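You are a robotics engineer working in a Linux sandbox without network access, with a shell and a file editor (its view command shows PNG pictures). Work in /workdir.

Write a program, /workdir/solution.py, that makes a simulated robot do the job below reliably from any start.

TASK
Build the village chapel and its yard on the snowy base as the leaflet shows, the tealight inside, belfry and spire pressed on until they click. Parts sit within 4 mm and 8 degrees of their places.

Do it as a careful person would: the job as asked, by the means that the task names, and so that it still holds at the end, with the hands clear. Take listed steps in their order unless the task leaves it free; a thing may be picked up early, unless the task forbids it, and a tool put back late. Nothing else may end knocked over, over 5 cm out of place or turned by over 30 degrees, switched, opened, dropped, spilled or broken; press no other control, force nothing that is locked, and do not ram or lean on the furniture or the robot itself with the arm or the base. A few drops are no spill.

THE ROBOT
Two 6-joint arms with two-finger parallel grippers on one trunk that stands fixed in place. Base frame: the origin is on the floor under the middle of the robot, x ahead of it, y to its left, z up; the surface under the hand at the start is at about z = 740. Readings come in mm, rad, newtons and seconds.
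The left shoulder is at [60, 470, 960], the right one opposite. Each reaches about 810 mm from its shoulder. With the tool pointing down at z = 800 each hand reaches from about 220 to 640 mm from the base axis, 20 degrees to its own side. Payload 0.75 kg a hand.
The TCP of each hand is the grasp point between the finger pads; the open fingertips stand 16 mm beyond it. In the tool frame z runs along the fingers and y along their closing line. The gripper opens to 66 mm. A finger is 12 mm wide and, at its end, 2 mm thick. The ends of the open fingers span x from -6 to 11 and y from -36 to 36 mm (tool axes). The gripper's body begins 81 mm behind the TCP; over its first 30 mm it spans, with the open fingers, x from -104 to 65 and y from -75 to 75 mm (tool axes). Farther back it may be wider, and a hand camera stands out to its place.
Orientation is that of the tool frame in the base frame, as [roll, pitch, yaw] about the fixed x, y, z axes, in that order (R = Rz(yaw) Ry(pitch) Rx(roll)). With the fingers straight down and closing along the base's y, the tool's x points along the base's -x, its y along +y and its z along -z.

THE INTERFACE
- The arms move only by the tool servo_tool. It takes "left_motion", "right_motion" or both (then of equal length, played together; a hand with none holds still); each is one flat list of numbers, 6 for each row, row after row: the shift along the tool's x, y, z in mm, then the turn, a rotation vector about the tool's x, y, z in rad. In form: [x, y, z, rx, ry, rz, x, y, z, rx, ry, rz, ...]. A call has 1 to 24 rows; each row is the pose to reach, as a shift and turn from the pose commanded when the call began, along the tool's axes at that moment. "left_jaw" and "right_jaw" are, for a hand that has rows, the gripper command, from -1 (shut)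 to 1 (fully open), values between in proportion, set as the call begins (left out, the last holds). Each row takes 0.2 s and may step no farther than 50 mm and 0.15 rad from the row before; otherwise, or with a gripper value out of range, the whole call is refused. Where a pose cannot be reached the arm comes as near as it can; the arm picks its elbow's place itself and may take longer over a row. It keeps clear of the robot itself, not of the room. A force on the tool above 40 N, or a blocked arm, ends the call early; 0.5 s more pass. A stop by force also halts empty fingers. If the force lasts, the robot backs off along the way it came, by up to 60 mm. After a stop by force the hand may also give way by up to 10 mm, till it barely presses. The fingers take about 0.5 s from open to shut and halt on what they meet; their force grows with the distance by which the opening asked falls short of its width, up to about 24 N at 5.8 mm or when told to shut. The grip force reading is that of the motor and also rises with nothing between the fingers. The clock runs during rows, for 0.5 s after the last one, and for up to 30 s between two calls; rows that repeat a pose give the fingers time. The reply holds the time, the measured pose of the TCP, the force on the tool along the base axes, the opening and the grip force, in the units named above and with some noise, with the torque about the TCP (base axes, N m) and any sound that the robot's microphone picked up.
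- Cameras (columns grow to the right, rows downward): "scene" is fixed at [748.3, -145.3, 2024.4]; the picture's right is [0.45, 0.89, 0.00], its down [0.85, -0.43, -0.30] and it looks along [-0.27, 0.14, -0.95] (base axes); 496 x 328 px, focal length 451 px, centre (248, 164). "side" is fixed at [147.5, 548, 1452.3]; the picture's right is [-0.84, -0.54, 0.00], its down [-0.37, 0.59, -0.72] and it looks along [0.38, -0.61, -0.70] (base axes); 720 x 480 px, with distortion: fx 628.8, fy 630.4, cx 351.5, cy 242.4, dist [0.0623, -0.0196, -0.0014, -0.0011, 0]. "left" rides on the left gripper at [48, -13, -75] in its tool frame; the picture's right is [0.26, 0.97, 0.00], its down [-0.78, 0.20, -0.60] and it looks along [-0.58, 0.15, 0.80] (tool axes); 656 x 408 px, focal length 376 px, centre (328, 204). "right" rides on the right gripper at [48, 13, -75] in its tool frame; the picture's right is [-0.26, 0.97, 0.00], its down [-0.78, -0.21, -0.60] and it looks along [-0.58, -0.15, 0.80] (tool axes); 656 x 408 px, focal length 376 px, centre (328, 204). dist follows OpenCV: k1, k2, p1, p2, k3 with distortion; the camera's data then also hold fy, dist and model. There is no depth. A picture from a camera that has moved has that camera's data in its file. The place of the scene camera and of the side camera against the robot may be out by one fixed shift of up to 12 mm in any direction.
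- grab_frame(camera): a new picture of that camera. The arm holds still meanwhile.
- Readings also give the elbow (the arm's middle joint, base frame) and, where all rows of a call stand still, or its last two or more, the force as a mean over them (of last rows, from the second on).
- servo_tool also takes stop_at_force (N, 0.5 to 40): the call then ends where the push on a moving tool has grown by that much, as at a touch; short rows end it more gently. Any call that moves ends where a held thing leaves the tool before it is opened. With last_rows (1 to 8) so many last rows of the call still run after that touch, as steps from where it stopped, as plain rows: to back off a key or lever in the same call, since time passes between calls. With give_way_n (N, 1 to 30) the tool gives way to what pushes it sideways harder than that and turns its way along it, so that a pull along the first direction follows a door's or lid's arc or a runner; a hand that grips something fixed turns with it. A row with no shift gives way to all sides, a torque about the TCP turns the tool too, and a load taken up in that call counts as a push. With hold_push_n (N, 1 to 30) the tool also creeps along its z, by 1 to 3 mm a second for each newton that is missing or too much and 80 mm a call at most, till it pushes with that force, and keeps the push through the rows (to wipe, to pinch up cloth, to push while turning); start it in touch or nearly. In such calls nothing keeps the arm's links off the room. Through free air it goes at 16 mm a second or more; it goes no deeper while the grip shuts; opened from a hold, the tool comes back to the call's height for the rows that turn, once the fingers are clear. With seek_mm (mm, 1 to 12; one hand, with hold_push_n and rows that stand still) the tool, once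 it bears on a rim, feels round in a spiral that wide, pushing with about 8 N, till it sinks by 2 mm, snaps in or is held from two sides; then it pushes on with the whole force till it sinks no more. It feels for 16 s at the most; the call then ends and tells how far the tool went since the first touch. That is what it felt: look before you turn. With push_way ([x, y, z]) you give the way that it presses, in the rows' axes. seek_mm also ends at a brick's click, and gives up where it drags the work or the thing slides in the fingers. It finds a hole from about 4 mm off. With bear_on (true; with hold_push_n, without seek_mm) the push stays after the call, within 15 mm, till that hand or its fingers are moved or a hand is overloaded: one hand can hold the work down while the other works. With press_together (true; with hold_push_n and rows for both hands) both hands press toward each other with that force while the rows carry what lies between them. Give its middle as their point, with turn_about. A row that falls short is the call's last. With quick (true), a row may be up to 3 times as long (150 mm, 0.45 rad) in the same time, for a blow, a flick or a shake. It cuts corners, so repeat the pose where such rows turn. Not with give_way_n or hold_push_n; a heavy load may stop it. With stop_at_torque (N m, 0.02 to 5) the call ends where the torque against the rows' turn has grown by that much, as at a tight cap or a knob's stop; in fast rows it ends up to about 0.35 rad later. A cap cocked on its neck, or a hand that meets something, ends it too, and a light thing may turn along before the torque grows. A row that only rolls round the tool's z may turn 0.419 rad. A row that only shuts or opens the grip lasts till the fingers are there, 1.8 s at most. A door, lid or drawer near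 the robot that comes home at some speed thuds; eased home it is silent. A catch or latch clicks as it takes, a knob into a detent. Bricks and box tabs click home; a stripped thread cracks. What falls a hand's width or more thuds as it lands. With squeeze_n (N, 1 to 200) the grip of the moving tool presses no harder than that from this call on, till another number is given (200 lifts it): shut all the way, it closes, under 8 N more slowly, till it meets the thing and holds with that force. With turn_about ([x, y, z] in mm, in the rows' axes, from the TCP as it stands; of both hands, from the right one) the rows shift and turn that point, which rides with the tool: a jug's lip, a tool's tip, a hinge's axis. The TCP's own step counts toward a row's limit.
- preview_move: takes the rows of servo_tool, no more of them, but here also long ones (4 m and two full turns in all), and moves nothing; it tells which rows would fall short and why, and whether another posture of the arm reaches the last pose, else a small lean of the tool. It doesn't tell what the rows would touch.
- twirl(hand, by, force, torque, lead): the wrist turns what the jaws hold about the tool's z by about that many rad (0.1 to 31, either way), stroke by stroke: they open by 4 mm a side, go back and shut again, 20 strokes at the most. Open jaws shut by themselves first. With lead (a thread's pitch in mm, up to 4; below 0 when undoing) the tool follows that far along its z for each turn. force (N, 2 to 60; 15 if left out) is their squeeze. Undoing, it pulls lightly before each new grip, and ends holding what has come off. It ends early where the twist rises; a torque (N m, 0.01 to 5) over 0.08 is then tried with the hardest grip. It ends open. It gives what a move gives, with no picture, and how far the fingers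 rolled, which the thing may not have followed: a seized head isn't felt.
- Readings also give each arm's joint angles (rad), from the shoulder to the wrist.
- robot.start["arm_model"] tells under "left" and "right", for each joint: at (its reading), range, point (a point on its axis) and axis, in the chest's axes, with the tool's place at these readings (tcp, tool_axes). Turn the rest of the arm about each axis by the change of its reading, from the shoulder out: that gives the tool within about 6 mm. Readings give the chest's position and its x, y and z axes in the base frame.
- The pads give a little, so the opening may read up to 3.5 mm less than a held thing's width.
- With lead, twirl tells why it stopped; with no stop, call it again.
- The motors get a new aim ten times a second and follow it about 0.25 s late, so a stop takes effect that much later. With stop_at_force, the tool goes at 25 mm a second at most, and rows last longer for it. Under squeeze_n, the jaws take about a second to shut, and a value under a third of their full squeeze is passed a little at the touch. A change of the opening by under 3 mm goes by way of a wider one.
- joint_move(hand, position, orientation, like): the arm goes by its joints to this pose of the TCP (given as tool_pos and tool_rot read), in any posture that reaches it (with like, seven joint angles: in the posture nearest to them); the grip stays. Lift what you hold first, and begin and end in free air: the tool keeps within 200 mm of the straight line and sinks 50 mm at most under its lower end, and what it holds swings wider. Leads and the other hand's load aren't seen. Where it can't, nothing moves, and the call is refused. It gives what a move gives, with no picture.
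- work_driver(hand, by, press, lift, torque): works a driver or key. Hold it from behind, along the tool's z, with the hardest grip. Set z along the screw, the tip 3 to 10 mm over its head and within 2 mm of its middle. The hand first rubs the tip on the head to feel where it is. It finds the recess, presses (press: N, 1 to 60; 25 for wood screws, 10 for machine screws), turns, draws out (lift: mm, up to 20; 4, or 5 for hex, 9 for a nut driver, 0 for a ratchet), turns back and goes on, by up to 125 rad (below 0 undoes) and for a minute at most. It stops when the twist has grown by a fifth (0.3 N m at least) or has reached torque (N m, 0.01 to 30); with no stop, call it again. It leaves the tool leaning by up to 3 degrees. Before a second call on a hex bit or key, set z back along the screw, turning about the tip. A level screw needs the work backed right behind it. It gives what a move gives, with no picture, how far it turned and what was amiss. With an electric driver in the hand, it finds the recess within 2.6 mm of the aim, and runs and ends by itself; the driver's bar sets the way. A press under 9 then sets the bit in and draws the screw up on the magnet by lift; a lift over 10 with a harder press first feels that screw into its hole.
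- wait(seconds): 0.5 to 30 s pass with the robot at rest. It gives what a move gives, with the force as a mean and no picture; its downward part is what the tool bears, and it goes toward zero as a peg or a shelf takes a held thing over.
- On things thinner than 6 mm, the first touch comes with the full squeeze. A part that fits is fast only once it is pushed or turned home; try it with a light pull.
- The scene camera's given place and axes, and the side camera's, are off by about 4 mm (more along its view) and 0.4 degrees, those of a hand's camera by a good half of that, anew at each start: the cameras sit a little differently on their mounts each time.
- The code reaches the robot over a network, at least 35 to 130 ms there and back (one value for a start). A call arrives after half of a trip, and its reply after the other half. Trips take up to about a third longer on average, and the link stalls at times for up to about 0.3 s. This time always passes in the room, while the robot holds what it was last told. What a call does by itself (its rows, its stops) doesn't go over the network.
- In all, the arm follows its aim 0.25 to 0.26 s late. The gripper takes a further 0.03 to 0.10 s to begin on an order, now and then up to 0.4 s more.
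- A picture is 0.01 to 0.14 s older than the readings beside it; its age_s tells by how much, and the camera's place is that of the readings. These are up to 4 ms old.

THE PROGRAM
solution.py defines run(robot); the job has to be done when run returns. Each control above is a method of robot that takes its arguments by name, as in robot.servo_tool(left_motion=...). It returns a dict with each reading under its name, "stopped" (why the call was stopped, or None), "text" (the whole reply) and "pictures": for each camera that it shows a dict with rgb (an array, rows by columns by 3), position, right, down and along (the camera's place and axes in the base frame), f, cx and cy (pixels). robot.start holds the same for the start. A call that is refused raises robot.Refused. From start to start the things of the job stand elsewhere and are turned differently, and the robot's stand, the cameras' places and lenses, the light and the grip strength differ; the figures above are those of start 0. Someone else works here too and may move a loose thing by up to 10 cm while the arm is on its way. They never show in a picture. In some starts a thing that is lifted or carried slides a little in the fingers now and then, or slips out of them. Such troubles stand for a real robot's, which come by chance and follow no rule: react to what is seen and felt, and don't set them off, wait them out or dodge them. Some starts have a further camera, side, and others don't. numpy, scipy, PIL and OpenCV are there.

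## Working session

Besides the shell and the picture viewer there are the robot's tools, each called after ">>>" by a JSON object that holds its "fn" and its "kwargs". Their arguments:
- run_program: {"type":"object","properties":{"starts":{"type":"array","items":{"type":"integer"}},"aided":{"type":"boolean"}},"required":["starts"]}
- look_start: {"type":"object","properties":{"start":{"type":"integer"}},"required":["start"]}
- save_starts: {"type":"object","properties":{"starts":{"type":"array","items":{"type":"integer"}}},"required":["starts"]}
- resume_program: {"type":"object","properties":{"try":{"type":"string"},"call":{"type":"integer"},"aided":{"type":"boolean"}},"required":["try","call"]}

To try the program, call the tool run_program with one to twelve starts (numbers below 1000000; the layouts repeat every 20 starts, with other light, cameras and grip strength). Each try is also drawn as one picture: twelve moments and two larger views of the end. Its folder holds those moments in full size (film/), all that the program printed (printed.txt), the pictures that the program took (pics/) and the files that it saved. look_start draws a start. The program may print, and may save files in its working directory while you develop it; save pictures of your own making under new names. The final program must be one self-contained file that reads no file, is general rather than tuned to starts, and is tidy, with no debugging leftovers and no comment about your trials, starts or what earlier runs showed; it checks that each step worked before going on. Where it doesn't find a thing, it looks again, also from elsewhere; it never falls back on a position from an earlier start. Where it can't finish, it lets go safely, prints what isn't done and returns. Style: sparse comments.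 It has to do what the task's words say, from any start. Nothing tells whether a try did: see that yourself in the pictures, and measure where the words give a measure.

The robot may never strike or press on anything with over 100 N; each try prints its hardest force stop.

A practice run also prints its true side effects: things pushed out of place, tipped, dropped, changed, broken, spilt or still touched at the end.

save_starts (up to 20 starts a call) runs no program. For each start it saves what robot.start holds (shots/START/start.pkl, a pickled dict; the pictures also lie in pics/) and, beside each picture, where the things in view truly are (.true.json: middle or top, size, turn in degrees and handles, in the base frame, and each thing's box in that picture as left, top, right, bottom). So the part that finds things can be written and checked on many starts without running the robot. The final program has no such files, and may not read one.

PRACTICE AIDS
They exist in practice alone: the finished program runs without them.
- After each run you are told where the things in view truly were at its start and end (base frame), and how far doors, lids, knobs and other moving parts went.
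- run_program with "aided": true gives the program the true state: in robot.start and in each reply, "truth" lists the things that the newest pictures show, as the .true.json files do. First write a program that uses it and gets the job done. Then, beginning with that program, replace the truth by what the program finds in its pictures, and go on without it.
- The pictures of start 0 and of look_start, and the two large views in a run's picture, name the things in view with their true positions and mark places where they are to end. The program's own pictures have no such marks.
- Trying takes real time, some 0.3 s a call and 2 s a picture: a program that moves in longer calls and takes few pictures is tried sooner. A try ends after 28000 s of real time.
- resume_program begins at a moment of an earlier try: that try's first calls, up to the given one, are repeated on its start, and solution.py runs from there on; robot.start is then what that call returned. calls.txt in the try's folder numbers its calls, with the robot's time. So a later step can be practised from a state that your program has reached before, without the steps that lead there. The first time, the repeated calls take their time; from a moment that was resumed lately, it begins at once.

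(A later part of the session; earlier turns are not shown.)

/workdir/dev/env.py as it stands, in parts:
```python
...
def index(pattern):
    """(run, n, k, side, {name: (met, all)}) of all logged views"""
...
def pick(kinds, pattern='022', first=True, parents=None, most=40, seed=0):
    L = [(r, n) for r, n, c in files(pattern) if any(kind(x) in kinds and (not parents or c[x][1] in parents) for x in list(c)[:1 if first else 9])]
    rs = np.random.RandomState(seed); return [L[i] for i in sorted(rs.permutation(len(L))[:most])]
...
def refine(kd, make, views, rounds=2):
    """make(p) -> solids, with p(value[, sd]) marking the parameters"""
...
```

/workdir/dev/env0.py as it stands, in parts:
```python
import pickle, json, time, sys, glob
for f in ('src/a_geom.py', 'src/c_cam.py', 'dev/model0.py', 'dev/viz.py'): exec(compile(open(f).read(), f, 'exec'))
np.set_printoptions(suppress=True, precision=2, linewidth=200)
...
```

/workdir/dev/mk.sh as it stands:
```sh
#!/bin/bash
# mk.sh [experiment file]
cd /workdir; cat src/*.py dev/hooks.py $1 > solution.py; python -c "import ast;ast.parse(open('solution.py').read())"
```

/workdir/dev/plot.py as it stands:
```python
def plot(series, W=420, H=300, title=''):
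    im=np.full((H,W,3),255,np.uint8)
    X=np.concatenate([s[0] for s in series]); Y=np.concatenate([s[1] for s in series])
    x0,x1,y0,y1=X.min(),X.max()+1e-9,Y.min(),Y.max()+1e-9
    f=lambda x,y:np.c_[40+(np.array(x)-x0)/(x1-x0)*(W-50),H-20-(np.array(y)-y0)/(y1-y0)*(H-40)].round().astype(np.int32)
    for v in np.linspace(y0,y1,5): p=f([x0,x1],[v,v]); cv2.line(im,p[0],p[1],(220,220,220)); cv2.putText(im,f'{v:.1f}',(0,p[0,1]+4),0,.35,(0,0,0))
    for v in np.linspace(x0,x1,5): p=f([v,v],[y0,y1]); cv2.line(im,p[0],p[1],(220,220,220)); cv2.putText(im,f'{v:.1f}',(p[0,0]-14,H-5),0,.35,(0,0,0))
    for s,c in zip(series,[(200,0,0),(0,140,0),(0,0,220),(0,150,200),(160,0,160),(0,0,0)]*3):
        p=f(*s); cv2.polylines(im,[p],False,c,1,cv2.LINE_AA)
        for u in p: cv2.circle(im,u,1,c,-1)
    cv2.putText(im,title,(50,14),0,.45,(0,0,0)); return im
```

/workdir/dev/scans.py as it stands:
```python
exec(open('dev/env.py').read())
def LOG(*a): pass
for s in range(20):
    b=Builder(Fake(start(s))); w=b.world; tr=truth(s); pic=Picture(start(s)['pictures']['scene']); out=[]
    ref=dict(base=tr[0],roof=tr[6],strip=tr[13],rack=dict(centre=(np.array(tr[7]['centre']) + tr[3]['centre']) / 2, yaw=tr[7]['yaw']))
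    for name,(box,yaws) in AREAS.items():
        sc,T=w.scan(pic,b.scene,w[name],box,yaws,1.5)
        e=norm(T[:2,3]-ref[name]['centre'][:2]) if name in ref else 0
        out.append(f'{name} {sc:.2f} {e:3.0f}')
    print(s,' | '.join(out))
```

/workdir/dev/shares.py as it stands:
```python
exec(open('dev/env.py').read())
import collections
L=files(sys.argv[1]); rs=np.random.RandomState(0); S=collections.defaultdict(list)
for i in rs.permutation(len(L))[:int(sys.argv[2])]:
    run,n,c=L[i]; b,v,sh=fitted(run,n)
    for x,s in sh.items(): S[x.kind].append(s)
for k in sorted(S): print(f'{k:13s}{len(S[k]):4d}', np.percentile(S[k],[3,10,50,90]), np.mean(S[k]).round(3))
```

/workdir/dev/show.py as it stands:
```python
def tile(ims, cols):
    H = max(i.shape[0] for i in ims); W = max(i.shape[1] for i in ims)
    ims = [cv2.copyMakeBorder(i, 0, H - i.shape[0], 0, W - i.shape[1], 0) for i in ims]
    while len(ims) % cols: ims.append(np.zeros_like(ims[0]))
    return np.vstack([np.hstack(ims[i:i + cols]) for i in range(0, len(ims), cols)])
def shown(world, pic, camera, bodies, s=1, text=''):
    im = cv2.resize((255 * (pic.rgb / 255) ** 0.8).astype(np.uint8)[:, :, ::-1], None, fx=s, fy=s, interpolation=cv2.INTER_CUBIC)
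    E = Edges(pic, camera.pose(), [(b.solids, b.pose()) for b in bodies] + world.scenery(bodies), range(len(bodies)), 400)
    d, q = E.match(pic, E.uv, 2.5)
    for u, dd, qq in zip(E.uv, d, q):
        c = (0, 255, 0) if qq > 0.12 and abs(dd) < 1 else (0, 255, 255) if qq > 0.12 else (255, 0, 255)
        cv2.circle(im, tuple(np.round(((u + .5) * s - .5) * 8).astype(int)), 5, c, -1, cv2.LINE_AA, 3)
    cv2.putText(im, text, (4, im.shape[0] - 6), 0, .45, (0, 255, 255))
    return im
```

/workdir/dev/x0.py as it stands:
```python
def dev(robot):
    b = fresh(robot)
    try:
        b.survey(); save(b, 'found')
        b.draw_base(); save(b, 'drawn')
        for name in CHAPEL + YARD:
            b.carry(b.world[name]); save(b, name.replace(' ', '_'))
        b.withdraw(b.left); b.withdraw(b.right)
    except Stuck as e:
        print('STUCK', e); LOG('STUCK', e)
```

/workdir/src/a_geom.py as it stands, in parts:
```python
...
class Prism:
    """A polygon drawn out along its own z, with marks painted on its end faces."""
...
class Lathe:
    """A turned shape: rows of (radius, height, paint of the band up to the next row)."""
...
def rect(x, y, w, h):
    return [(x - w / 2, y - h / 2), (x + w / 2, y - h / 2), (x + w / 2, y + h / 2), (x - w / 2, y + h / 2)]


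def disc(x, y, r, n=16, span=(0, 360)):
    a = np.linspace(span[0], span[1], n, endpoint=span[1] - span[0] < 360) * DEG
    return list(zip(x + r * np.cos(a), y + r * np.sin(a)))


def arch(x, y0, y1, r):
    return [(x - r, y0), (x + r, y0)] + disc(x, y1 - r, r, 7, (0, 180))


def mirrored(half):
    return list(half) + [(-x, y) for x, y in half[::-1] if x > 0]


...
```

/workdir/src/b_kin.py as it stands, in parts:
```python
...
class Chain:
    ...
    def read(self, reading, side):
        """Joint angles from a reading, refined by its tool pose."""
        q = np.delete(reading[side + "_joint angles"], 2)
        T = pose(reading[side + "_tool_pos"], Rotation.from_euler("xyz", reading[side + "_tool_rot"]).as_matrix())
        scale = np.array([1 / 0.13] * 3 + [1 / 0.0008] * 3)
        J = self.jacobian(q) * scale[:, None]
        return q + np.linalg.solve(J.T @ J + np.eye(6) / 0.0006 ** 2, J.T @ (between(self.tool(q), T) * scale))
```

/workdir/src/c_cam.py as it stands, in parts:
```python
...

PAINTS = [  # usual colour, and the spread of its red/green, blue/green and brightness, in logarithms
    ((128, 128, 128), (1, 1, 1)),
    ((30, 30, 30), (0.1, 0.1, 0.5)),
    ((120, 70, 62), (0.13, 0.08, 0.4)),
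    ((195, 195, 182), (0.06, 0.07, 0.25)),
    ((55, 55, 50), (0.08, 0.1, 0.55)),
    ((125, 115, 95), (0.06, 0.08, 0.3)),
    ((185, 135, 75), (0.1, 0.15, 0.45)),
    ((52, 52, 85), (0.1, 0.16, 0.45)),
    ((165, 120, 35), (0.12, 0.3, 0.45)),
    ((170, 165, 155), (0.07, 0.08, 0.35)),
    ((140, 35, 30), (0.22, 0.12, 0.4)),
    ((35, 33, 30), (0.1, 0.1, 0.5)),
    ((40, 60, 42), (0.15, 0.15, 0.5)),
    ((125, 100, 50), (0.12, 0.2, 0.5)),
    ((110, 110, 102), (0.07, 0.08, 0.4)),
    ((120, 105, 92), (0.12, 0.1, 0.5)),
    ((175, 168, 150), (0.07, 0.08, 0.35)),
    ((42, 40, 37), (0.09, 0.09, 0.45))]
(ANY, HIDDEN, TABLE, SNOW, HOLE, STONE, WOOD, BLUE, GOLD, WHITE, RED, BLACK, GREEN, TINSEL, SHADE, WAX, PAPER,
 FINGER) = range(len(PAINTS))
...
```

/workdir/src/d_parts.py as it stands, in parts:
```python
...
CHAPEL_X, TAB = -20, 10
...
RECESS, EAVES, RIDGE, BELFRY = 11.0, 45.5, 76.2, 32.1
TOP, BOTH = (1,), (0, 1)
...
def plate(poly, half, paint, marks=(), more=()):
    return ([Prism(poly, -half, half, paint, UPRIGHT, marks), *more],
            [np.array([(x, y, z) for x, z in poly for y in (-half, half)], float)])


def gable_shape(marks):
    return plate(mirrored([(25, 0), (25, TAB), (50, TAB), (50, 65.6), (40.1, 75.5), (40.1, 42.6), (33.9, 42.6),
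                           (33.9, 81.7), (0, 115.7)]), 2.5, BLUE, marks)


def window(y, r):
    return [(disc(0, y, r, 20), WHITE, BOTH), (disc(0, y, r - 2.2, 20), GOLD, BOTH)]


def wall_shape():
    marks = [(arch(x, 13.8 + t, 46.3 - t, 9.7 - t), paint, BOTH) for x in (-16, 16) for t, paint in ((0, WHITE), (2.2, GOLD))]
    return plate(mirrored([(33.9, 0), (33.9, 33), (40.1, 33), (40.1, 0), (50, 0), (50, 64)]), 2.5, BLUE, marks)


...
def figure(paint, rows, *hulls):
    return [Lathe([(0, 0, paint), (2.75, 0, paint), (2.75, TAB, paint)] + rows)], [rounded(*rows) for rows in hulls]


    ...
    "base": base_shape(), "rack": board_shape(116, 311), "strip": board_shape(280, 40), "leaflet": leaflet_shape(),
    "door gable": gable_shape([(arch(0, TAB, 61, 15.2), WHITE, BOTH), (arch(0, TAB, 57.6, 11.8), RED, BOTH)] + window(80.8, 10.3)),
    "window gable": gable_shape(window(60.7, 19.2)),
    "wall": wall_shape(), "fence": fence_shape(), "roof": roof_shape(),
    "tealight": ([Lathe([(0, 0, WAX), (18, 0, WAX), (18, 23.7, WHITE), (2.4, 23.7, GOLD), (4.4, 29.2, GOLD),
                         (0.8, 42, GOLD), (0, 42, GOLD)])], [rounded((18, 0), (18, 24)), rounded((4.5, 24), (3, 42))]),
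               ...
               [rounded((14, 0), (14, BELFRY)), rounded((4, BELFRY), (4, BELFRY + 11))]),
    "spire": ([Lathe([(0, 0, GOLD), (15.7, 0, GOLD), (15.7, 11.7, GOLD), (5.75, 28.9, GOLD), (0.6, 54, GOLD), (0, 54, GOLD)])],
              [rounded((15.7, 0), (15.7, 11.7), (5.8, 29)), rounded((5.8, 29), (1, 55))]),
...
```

```bash
cd /workdir; cp -r src /tmp/src_022; python - <<'EOF'
import re
s=open('src/c_cam.py').read()
a=s.index('PAINTS = ['); b=s.index('(ANY, HIDDEN')
new='''PAINTS = [  # usual colour, and the spread of its red/green, blue/green and brightness, in logarithms
    ((128, 128, 128), (1, 1, 1)),
    ((30, 30, 30), (0.1, 0.1, 0.5)),
    ((98, 61, 53), (0.11, 0.07, 0.4)),
    ((175, 172, 160), (0.06, 0.07, 0.28)),
    ((58, 56, 51), (0.08, 0.08, 0.5)),
    ((116, 108, 91), (0.06, 0.07, 0.27)),
    ((130, 95, 57), (0.1, 0.13, 0.5)),
    ((42, 41, 56), (0.09, 0.16, 0.45)),
    ((135, 100, 38), (0.11, 0.26, 0.45)),
    ((135, 128, 114), (0.07, 0.08, 0.42)),
    ((110, 35, 30), (0.25, 0.1, 0.4)),
    ((28, 26, 23), (0.1, 0.09, 0.48)),
    ((33, 42, 28), (0.15, 0.13, 0.5)),
    ((92, 74, 41), (0.1, 0.2, 0.48)),
    ((103, 99, 90), (0.07, 0.07, 0.36)),
    ((108, 97, 83), (0.09, 0.09, 0.45)),
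    ((160, 152, 134), (0.06, 0.07, 0.35)),
    ((24, 22, 19), (0.09, 0.1, 0.55))]
'''
open('src/c_cam.py','w').write(s[:a]+new+s[b:])
EOF
(time python dev/shares.py 022 400 > view/sh1.txt) 2>&1 | grep real & (time python dev/scans.py > view/sc1.txt) 2>&1 | grep real; wait; paste view/sh0.txt view/sh1.txt; cat view/sc1.txt
```

```text
real	0m46.945s
real	1m14.234s
base          280 [0.8  0.91 0.99 1.  ] 0.964	base          279 [0.88 0.93 0.99 1.  ] 0.974
belfry         26 [0.77 0.78 0.86 0.95] 0.86	belfry         26 [0.79 0.8  0.9  0.96] 0.891
door gable     30 [0.56 0.62 0.81 0.89] 0.792	door gable     30 [0.65 0.72 0.82 0.94] 0.828
fence          83 [0.43 0.68 0.85 0.95] 0.815	fence          82 [0.63 0.72 0.87 0.97] 0.853
lantern        16 [0.69 0.76 0.89 0.96] 0.87	lantern        16 [0.71 0.77 0.88 0.98] 0.877
rack           34 [0.   0.66 0.97 1.  ] 0.882	rack           34 [0.   0.66 0.97 1.  ] 0.883
roof           41 [0.62 0.72 0.89 0.97] 0.851	roof           41 [0.69 0.74 0.92 0.98] 0.871
snowman        20 [0.67 0.76 0.88 0.95] 0.865	snowman        20 [0.72 0.79 0.9  0.95] 0.88
spire          16 [0.23 0.61 0.88 0.98] 0.808	spire          16 [0.23 0.62 0.88 0.98] 0.815
strip          15 [0.56 0.74 0.98 1.  ] 0.925	strip          15 [0.59 0.77 0.98 1.  ] 0.93
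tall tree      14 [0.45 0.49 0.67 0.78] 0.642	tall tree      14 [0.49 0.54 0.68 0.79] 0.651
tealight       28 [0.43 0.53 0.78 0.95] 0.741	tealight       28 [0.52 0.61 0.81 0.97] 0.784
tree           35 [0.47 0.6  0.76 0.93] 0.755	tree           35 [0.55 0.7  0.78 0.95] 0.794
wall           66 [0.34 0.53 0.89 0.97] 0.783	wall           67 [0.41 0.62 0.89 0.97] 0.824
window gable   29 [0.64 0.65 0.84 0.94] 0.818	window gable   29 [0.66 0.66 0.9  0.94] 0.829
0 base 0.54  10 | rack 0.32  11 | strip 0.37  11 | roof 0.47  11 | leaflet 0.63   0
1 base 0.48   6 | rack 0.33   9 | strip 0.39  10 | roof 0.56   6 | leaflet 0.61   0
2 base 0.32   8 | rack 0.37  14 | strip 0.35  13 | roof 0.65  14 | leaflet 0.32   0
3 base 0.42  12 | rack 0.44  12 | strip 0.47  13 | roof 0.70  14 | leaflet 0.44   0
4 base 0.40   4 | rack 0.38   6 | strip 0.36   3 | roof 0.72   1 | leaflet 0.47   0
5 base 0.49   2 | rack 0.33   1 | strip 0.33   6 | roof 0.47   3 | leaflet 0.51   0
6 base 0.41  11 | rack 0.35  11 | strip 0.40   6 | roof 0.69  13 | leaflet 0.60   0
7 base 0.46   3 | rack 0.33   8 | strip 0.33   5 | roof 0.54   4 | leaflet 0.55   0
8 base 0.43  10 | rack 0.37  13 | strip 0.44   8 | roof 0.78  11 | leaflet 0.51   0
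9 base 0.42  12 | rack 0.35  16 | strip 0.45  11 | roof 0.67  10 | leaflet 0.61   0
10 base 0.34  11 | rack 0.38   8 | strip 0.39   9 | roof 0.66  12 | leaflet 0.53   0
11 base 0.57   5 | rack 0.31   5 | strip 0.39   4 | roof 0.54   4 | leaflet 0.67   0
12 base 0.42   3 | rack 0.38   3 | strip 0.44   3 | roof 0.73   4 | leaflet 0.42   0
13 base 0.54   7 | rack 0.27   5 | strip 0.33   7 | roof 0.59   7 | leaflet 0.51   0
14 base 0.45  11 | rack 0.29   6 | strip 0.33   5 | roof 0.52  10 | leaflet 0.41   0
15 base 0.24   5 | rack 0.46   5 | strip 0.44   6 | roof 0.74   4 | leaflet 0.49   0
16 base 0.51   4 | rack 0.22   3 | strip 0.40   7 | roof 0.49   8 | leaflet 0.56   0
17 base 0.35   9 | rack 0.33  12 | strip 0.47  12 | roof 0.53   9 | leaflet 0.38   0
18 base 0.42  15 | rack 0.32  15 | strip 0.33  15 | roof 0.43  13 | leaflet 0.63   0
19 base 0.34   7 | rack 0.41   7 | strip 0.50   4 | roof 0.52   8 | leaflet 0.48   0
```

```bash
cd /workdir; cat > dev/r1.py <<'EOF'
exec(open('dev/env.py').read())
def wall(p):
    w, s0, s1, sh, H, t = p(50), p(33.9), p(40.1), p(33), p(64), p(2.5, .3)
    x, z0, z1, r, f = p(16), p(13.8), p(46.3), p(9.7), p(2.2)
    marks = [(arch(xx, z0 + tt, z1 - tt, r - tt), paint, BOTH) for xx in (-x, x) for tt, paint in ((0, WHITE), (f, GOLD))]
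    return plate(mirrored([(s0, 0), (s0, sh), (s1, sh), (s1, 0), (w, 0), (w, H)]), t, BLUE, marks)[0]
def gable(marks):
    def make(p):
        a, w, e, s1, s1z, sz, s0, s0z, top, t = p(25), p(50), p(65.6), p(40.1), p(75.5), p(42.6), p(33.9), p(81.7), p(115.7), p(2.5, .3)
        return plate(mirrored([(a, 0), (a, TAB), (w, TAB), (w, e), (s1, s1z), (s1, sz), (s0, sz), (s0, s0z), (0, top)]), t, BLUE, marks(p))[0]
    return make
def win(y, r, f): return [(disc(0, y, r, 20), WHITE, BOTH), (disc(0, y, r - f, 20), GOLD, BOTH)]
if sys.argv[1] == 'a':
    refine('wall', wall, pick(['wall'], most=70))
    refine('door gable', gable(lambda p: [(arch(0, TAB, p(61), p(15.2)), WHITE, BOTH), (arch(0, TAB, p(57.6), p(11.8)), RED, BOTH)] + win(p(80.8), p(10.3), p(2.2))), pick(['door gable'], most=60))
    refine('window gable', gable(lambda p: win(p(60.7), p(19.2), p(2.2))), pick(['window gable'], most=60))
    refine('rack', lambda p: [Prism(rect(0, 0, p(116), p(311)), -p(16.4), 0, WOOD, step=6)], pick(['rack'], first=False, most=60))
    refine('strip', lambda p: [Prism(rect(0, 0, p(280), p(40)), -p(16.4), 0, WOOD, step=6)], pick(['strip'], first=False, most=60))
else:
    def tea(p):
        r, h = p(18), p(23.7)
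        top = p(42)
        return [Lathe([(0, 0, WAX), (r, 0, WAX), (r, h, WHITE), (p(2.4), h, GOLD), (p(4.4), p(29.2), GOLD), (p(0.8), top, GOLD), (0, top, GOLD)])]
    refine('tealight', tea, pick(['tealight'], most=60))
    def tree(paint, r, z, top):
        def make(p):
            a, b, t = p(7.3), p(17), p(top, 2)
            return figure(WOOD, [(a, TAB, WOOD), (a, b, paint), (p(r), p(z, 2), paint), (p(2), t, paint), (0, t, paint)])[0]
        return make
    refine('tree', tree(GREEN, 15.8, 24.6, 70), pick(['tree'], most=60))
    refine('tall tree', tree(TINSEL, 18.9, 21.2, 100), pick(['tall tree'], most=60))
    def spire(p):
        r, t = p(15.7), p(54)
        return [Lathe([(0, 0, GOLD), (r, 0, GOLD), (r, p(11.7), GOLD), (p(5.75), p(28.9), GOLD), (0.6, t, GOLD), (0, t, GOLD)])]
    refine('spire', spire, pick(['spire'], most=60))
    def belfry(p):
        r, h, a, ph = p(14), p(BELFRY), p(3.8), p(10)
        return [Lathe([(0, 0, WAX), (r, 0, WAX), (r, h, WHITE), (a, h, WOOD), (a, h + ph - 2.6, WOOD), (2.8, h + ph, WOOD), (0, h + ph, WOOD)])]
    refine('belfry', belfry, pick(['belfry'], most=60))
EOF
python dev/r1.py a > view/ra.txt 2>&1 & python dev/r1.py b > view/rb.txt 2>&1; wait; cat view/ra.txt view/rb.txt
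```

```text
wall 65 share [0.55 0.92 0.97]
wall 64 share [0.59 0.94 0.98]
  50>49.88(0.04)  33.9>34.01(0.06)  40.1>40.30(0.06)  33>32.65(0.12)  64>63.64(0.07)  2.5>2.45(0.02)  16>16.08(0.02)  13.8>13.49(0.05)  46.3>45.99(0.06)  9.7>9.69(0.02)  2.2>2.21(0.03)
door gable 60 share [0.75 0.85 0.94]
door gable 60 share [0.73 0.87 0.96]
  25>24.85(0.11)  50>50.10(0.05)  65.6>65.10(0.13)  40.1>40.57(0.05)  75.5>74.36(0.14)  42.6>42.01(0.13)  33.9>34.08(0.05)  81.7>80.84(0.11)  115.7>115.05(0.11)  2.5>2.50(0.02)  61>60.29(0.08)  15.2>15.25(0.04)  57.6>56.85(0.08)  11.8>11.97(0.04)  80.8>80.13(0.08)  10.3>10.20(0.03)  2.2>2.18(0.05)
window gable 60 share [0.67 0.85 0.94]
window gable 60 share [0.65 0.87 0.96]
  25>24.92(0.16)  50>50.08(0.07)  65.6>65.58(0.17)  40.1>40.35(0.08)  75.5>75.12(0.17)  42.6>42.26(0.22)  33.9>34.05(0.06)  81.7>81.61(0.14)  115.7>115.63(0.12)  2.5>2.43(0.01)  60.7>60.32(0.11)  19.2>19.29(0.04)  2.2>2.31(0.06)
rack 48 share [0.8  0.97 1.  ]
rack 48 share [0.81 0.98 1.  ]
  116>116.26(0.08)  311>310.86(0.24)  16.4>16.22(0.21)
strip 49 share [0.66 0.98 1.  ]
strip 50 share [0.68 0.98 1.  ]
  280>279.99(0.27)  40>40.12(0.05)  16.4>16.70(0.15)
tealight 58 share [0.6  0.79 0.97]
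tealight 58 share [0.64 0.84 0.97]
  18>17.86(0.02)  23.7>23.20(0.07)  42>41.96(0.96)  2.4>2.53(0.04)  4.4>4.56(0.03)  29.2>29.04(0.10)  0.8>0.66(0.28)
tree 60 share [0.63 0.75 0.9 ]
tree 60 share [0.65 0.75 0.92]
  7.3>7.60(0.08)  17>17.20(0.23)  70>69.78(0.16)  15.8>15.93(0.04)  24.6>24.31(0.14)  2>1.93(0.05)
tall tree 60 share [0.49 0.67 0.81]
tall tree 60 share [0.5  0.67 0.81]
  7.3>7.30(0.12)  17>16.96(0.36)  100>99.95(0.21)  18.9>18.98(0.06)  21.2>21.70(0.21)  2>1.94(0.04)
spire 54 share [0.78 0.88 0.97]
spire 54 share [0.85 0.89 0.95]
  15.7>15.86(0.03)  54>53.78(0.14)  11.7>11.14(0.12)  5.75>5.94(0.04)  28.9>28.01(0.13)
belfry 52 share [0.79 0.89 0.96]
belfry 52 share [0.81 0.89 0.97]
  14>14.01(0.02)  32.1>32.07(0.04)  3.8>3.88(0.02)  10>9.92(0.03)
```

```bash
cd /workdir; python - <<'EOF'
s=open('src/d_parts.py').read()
def rep(a,b):
    global s
    assert s.count(a)==1,(a,s.count(a)); s=s.replace(a,b)
rep('''(50, 65.6), (40.1, 75.5), (40.1, 42.6), (33.9, 42.6),
                           (33.9, 81.7), (0, 115.7)]''','''(50, 65.2), (40.3, 74.8), (40.3, 42.1), (34, 42.1),
                           (34, 81.2), (0, 115.2)]''')
rep('arch(x, 13.8 + t, 46.3 - t, 9.7 - t)','arch(x, 13.6 + t, 46.1 - t, 9.7 - t)')
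rep('[(33.9, 0), (33.9, 33), (40.1, 33), (40.1, 0), (50, 0), (50, 64)]','[(34, 0), (34, 32.7), (40.2, 32.7), (40.2, 0), (50, 0), (50, 63.7)]')
rep('(arch(0, TAB, 61, 15.2), WHITE, BOTH), (arch(0, TAB, 57.6, 11.8), RED, BOTH)] + window(80.8, 10.3)','(arch(0, TAB, 60.4, 15.2), WHITE, BOTH), (arch(0, TAB, 57, 12), RED, BOTH)] + window(80.2, 10.2)')
rep('window(60.7, 19.2)','window(60.1, 19.3)')
rep('(18, 0, WAX), (18, 23.7, WHITE), (2.4, 23.7, GOLD), (4.4, 29.2, GOLD)','(17.9, 0, WAX), (17.9, 23.2, WHITE), (2.5, 23.2, GOLD), (4.5, 29, GOLD)')
rep('(15.7, 0, GOLD), (15.7, 11.7, GOLD), (5.75, 28.9, GOLD)','(15.9, 0, GOLD), (15.9, 11.2, GOLD), (5.9, 28.1, GOLD)')
open('src/d_parts.py','w').write(s)
s=open('src/g_plan.py').read()
rep('(8.6,)','(9.1,)')
open('src/g_plan.py','w').write(s)
EOF
dev/mk.sh dev/x0.py
```

```text
(no output)
```

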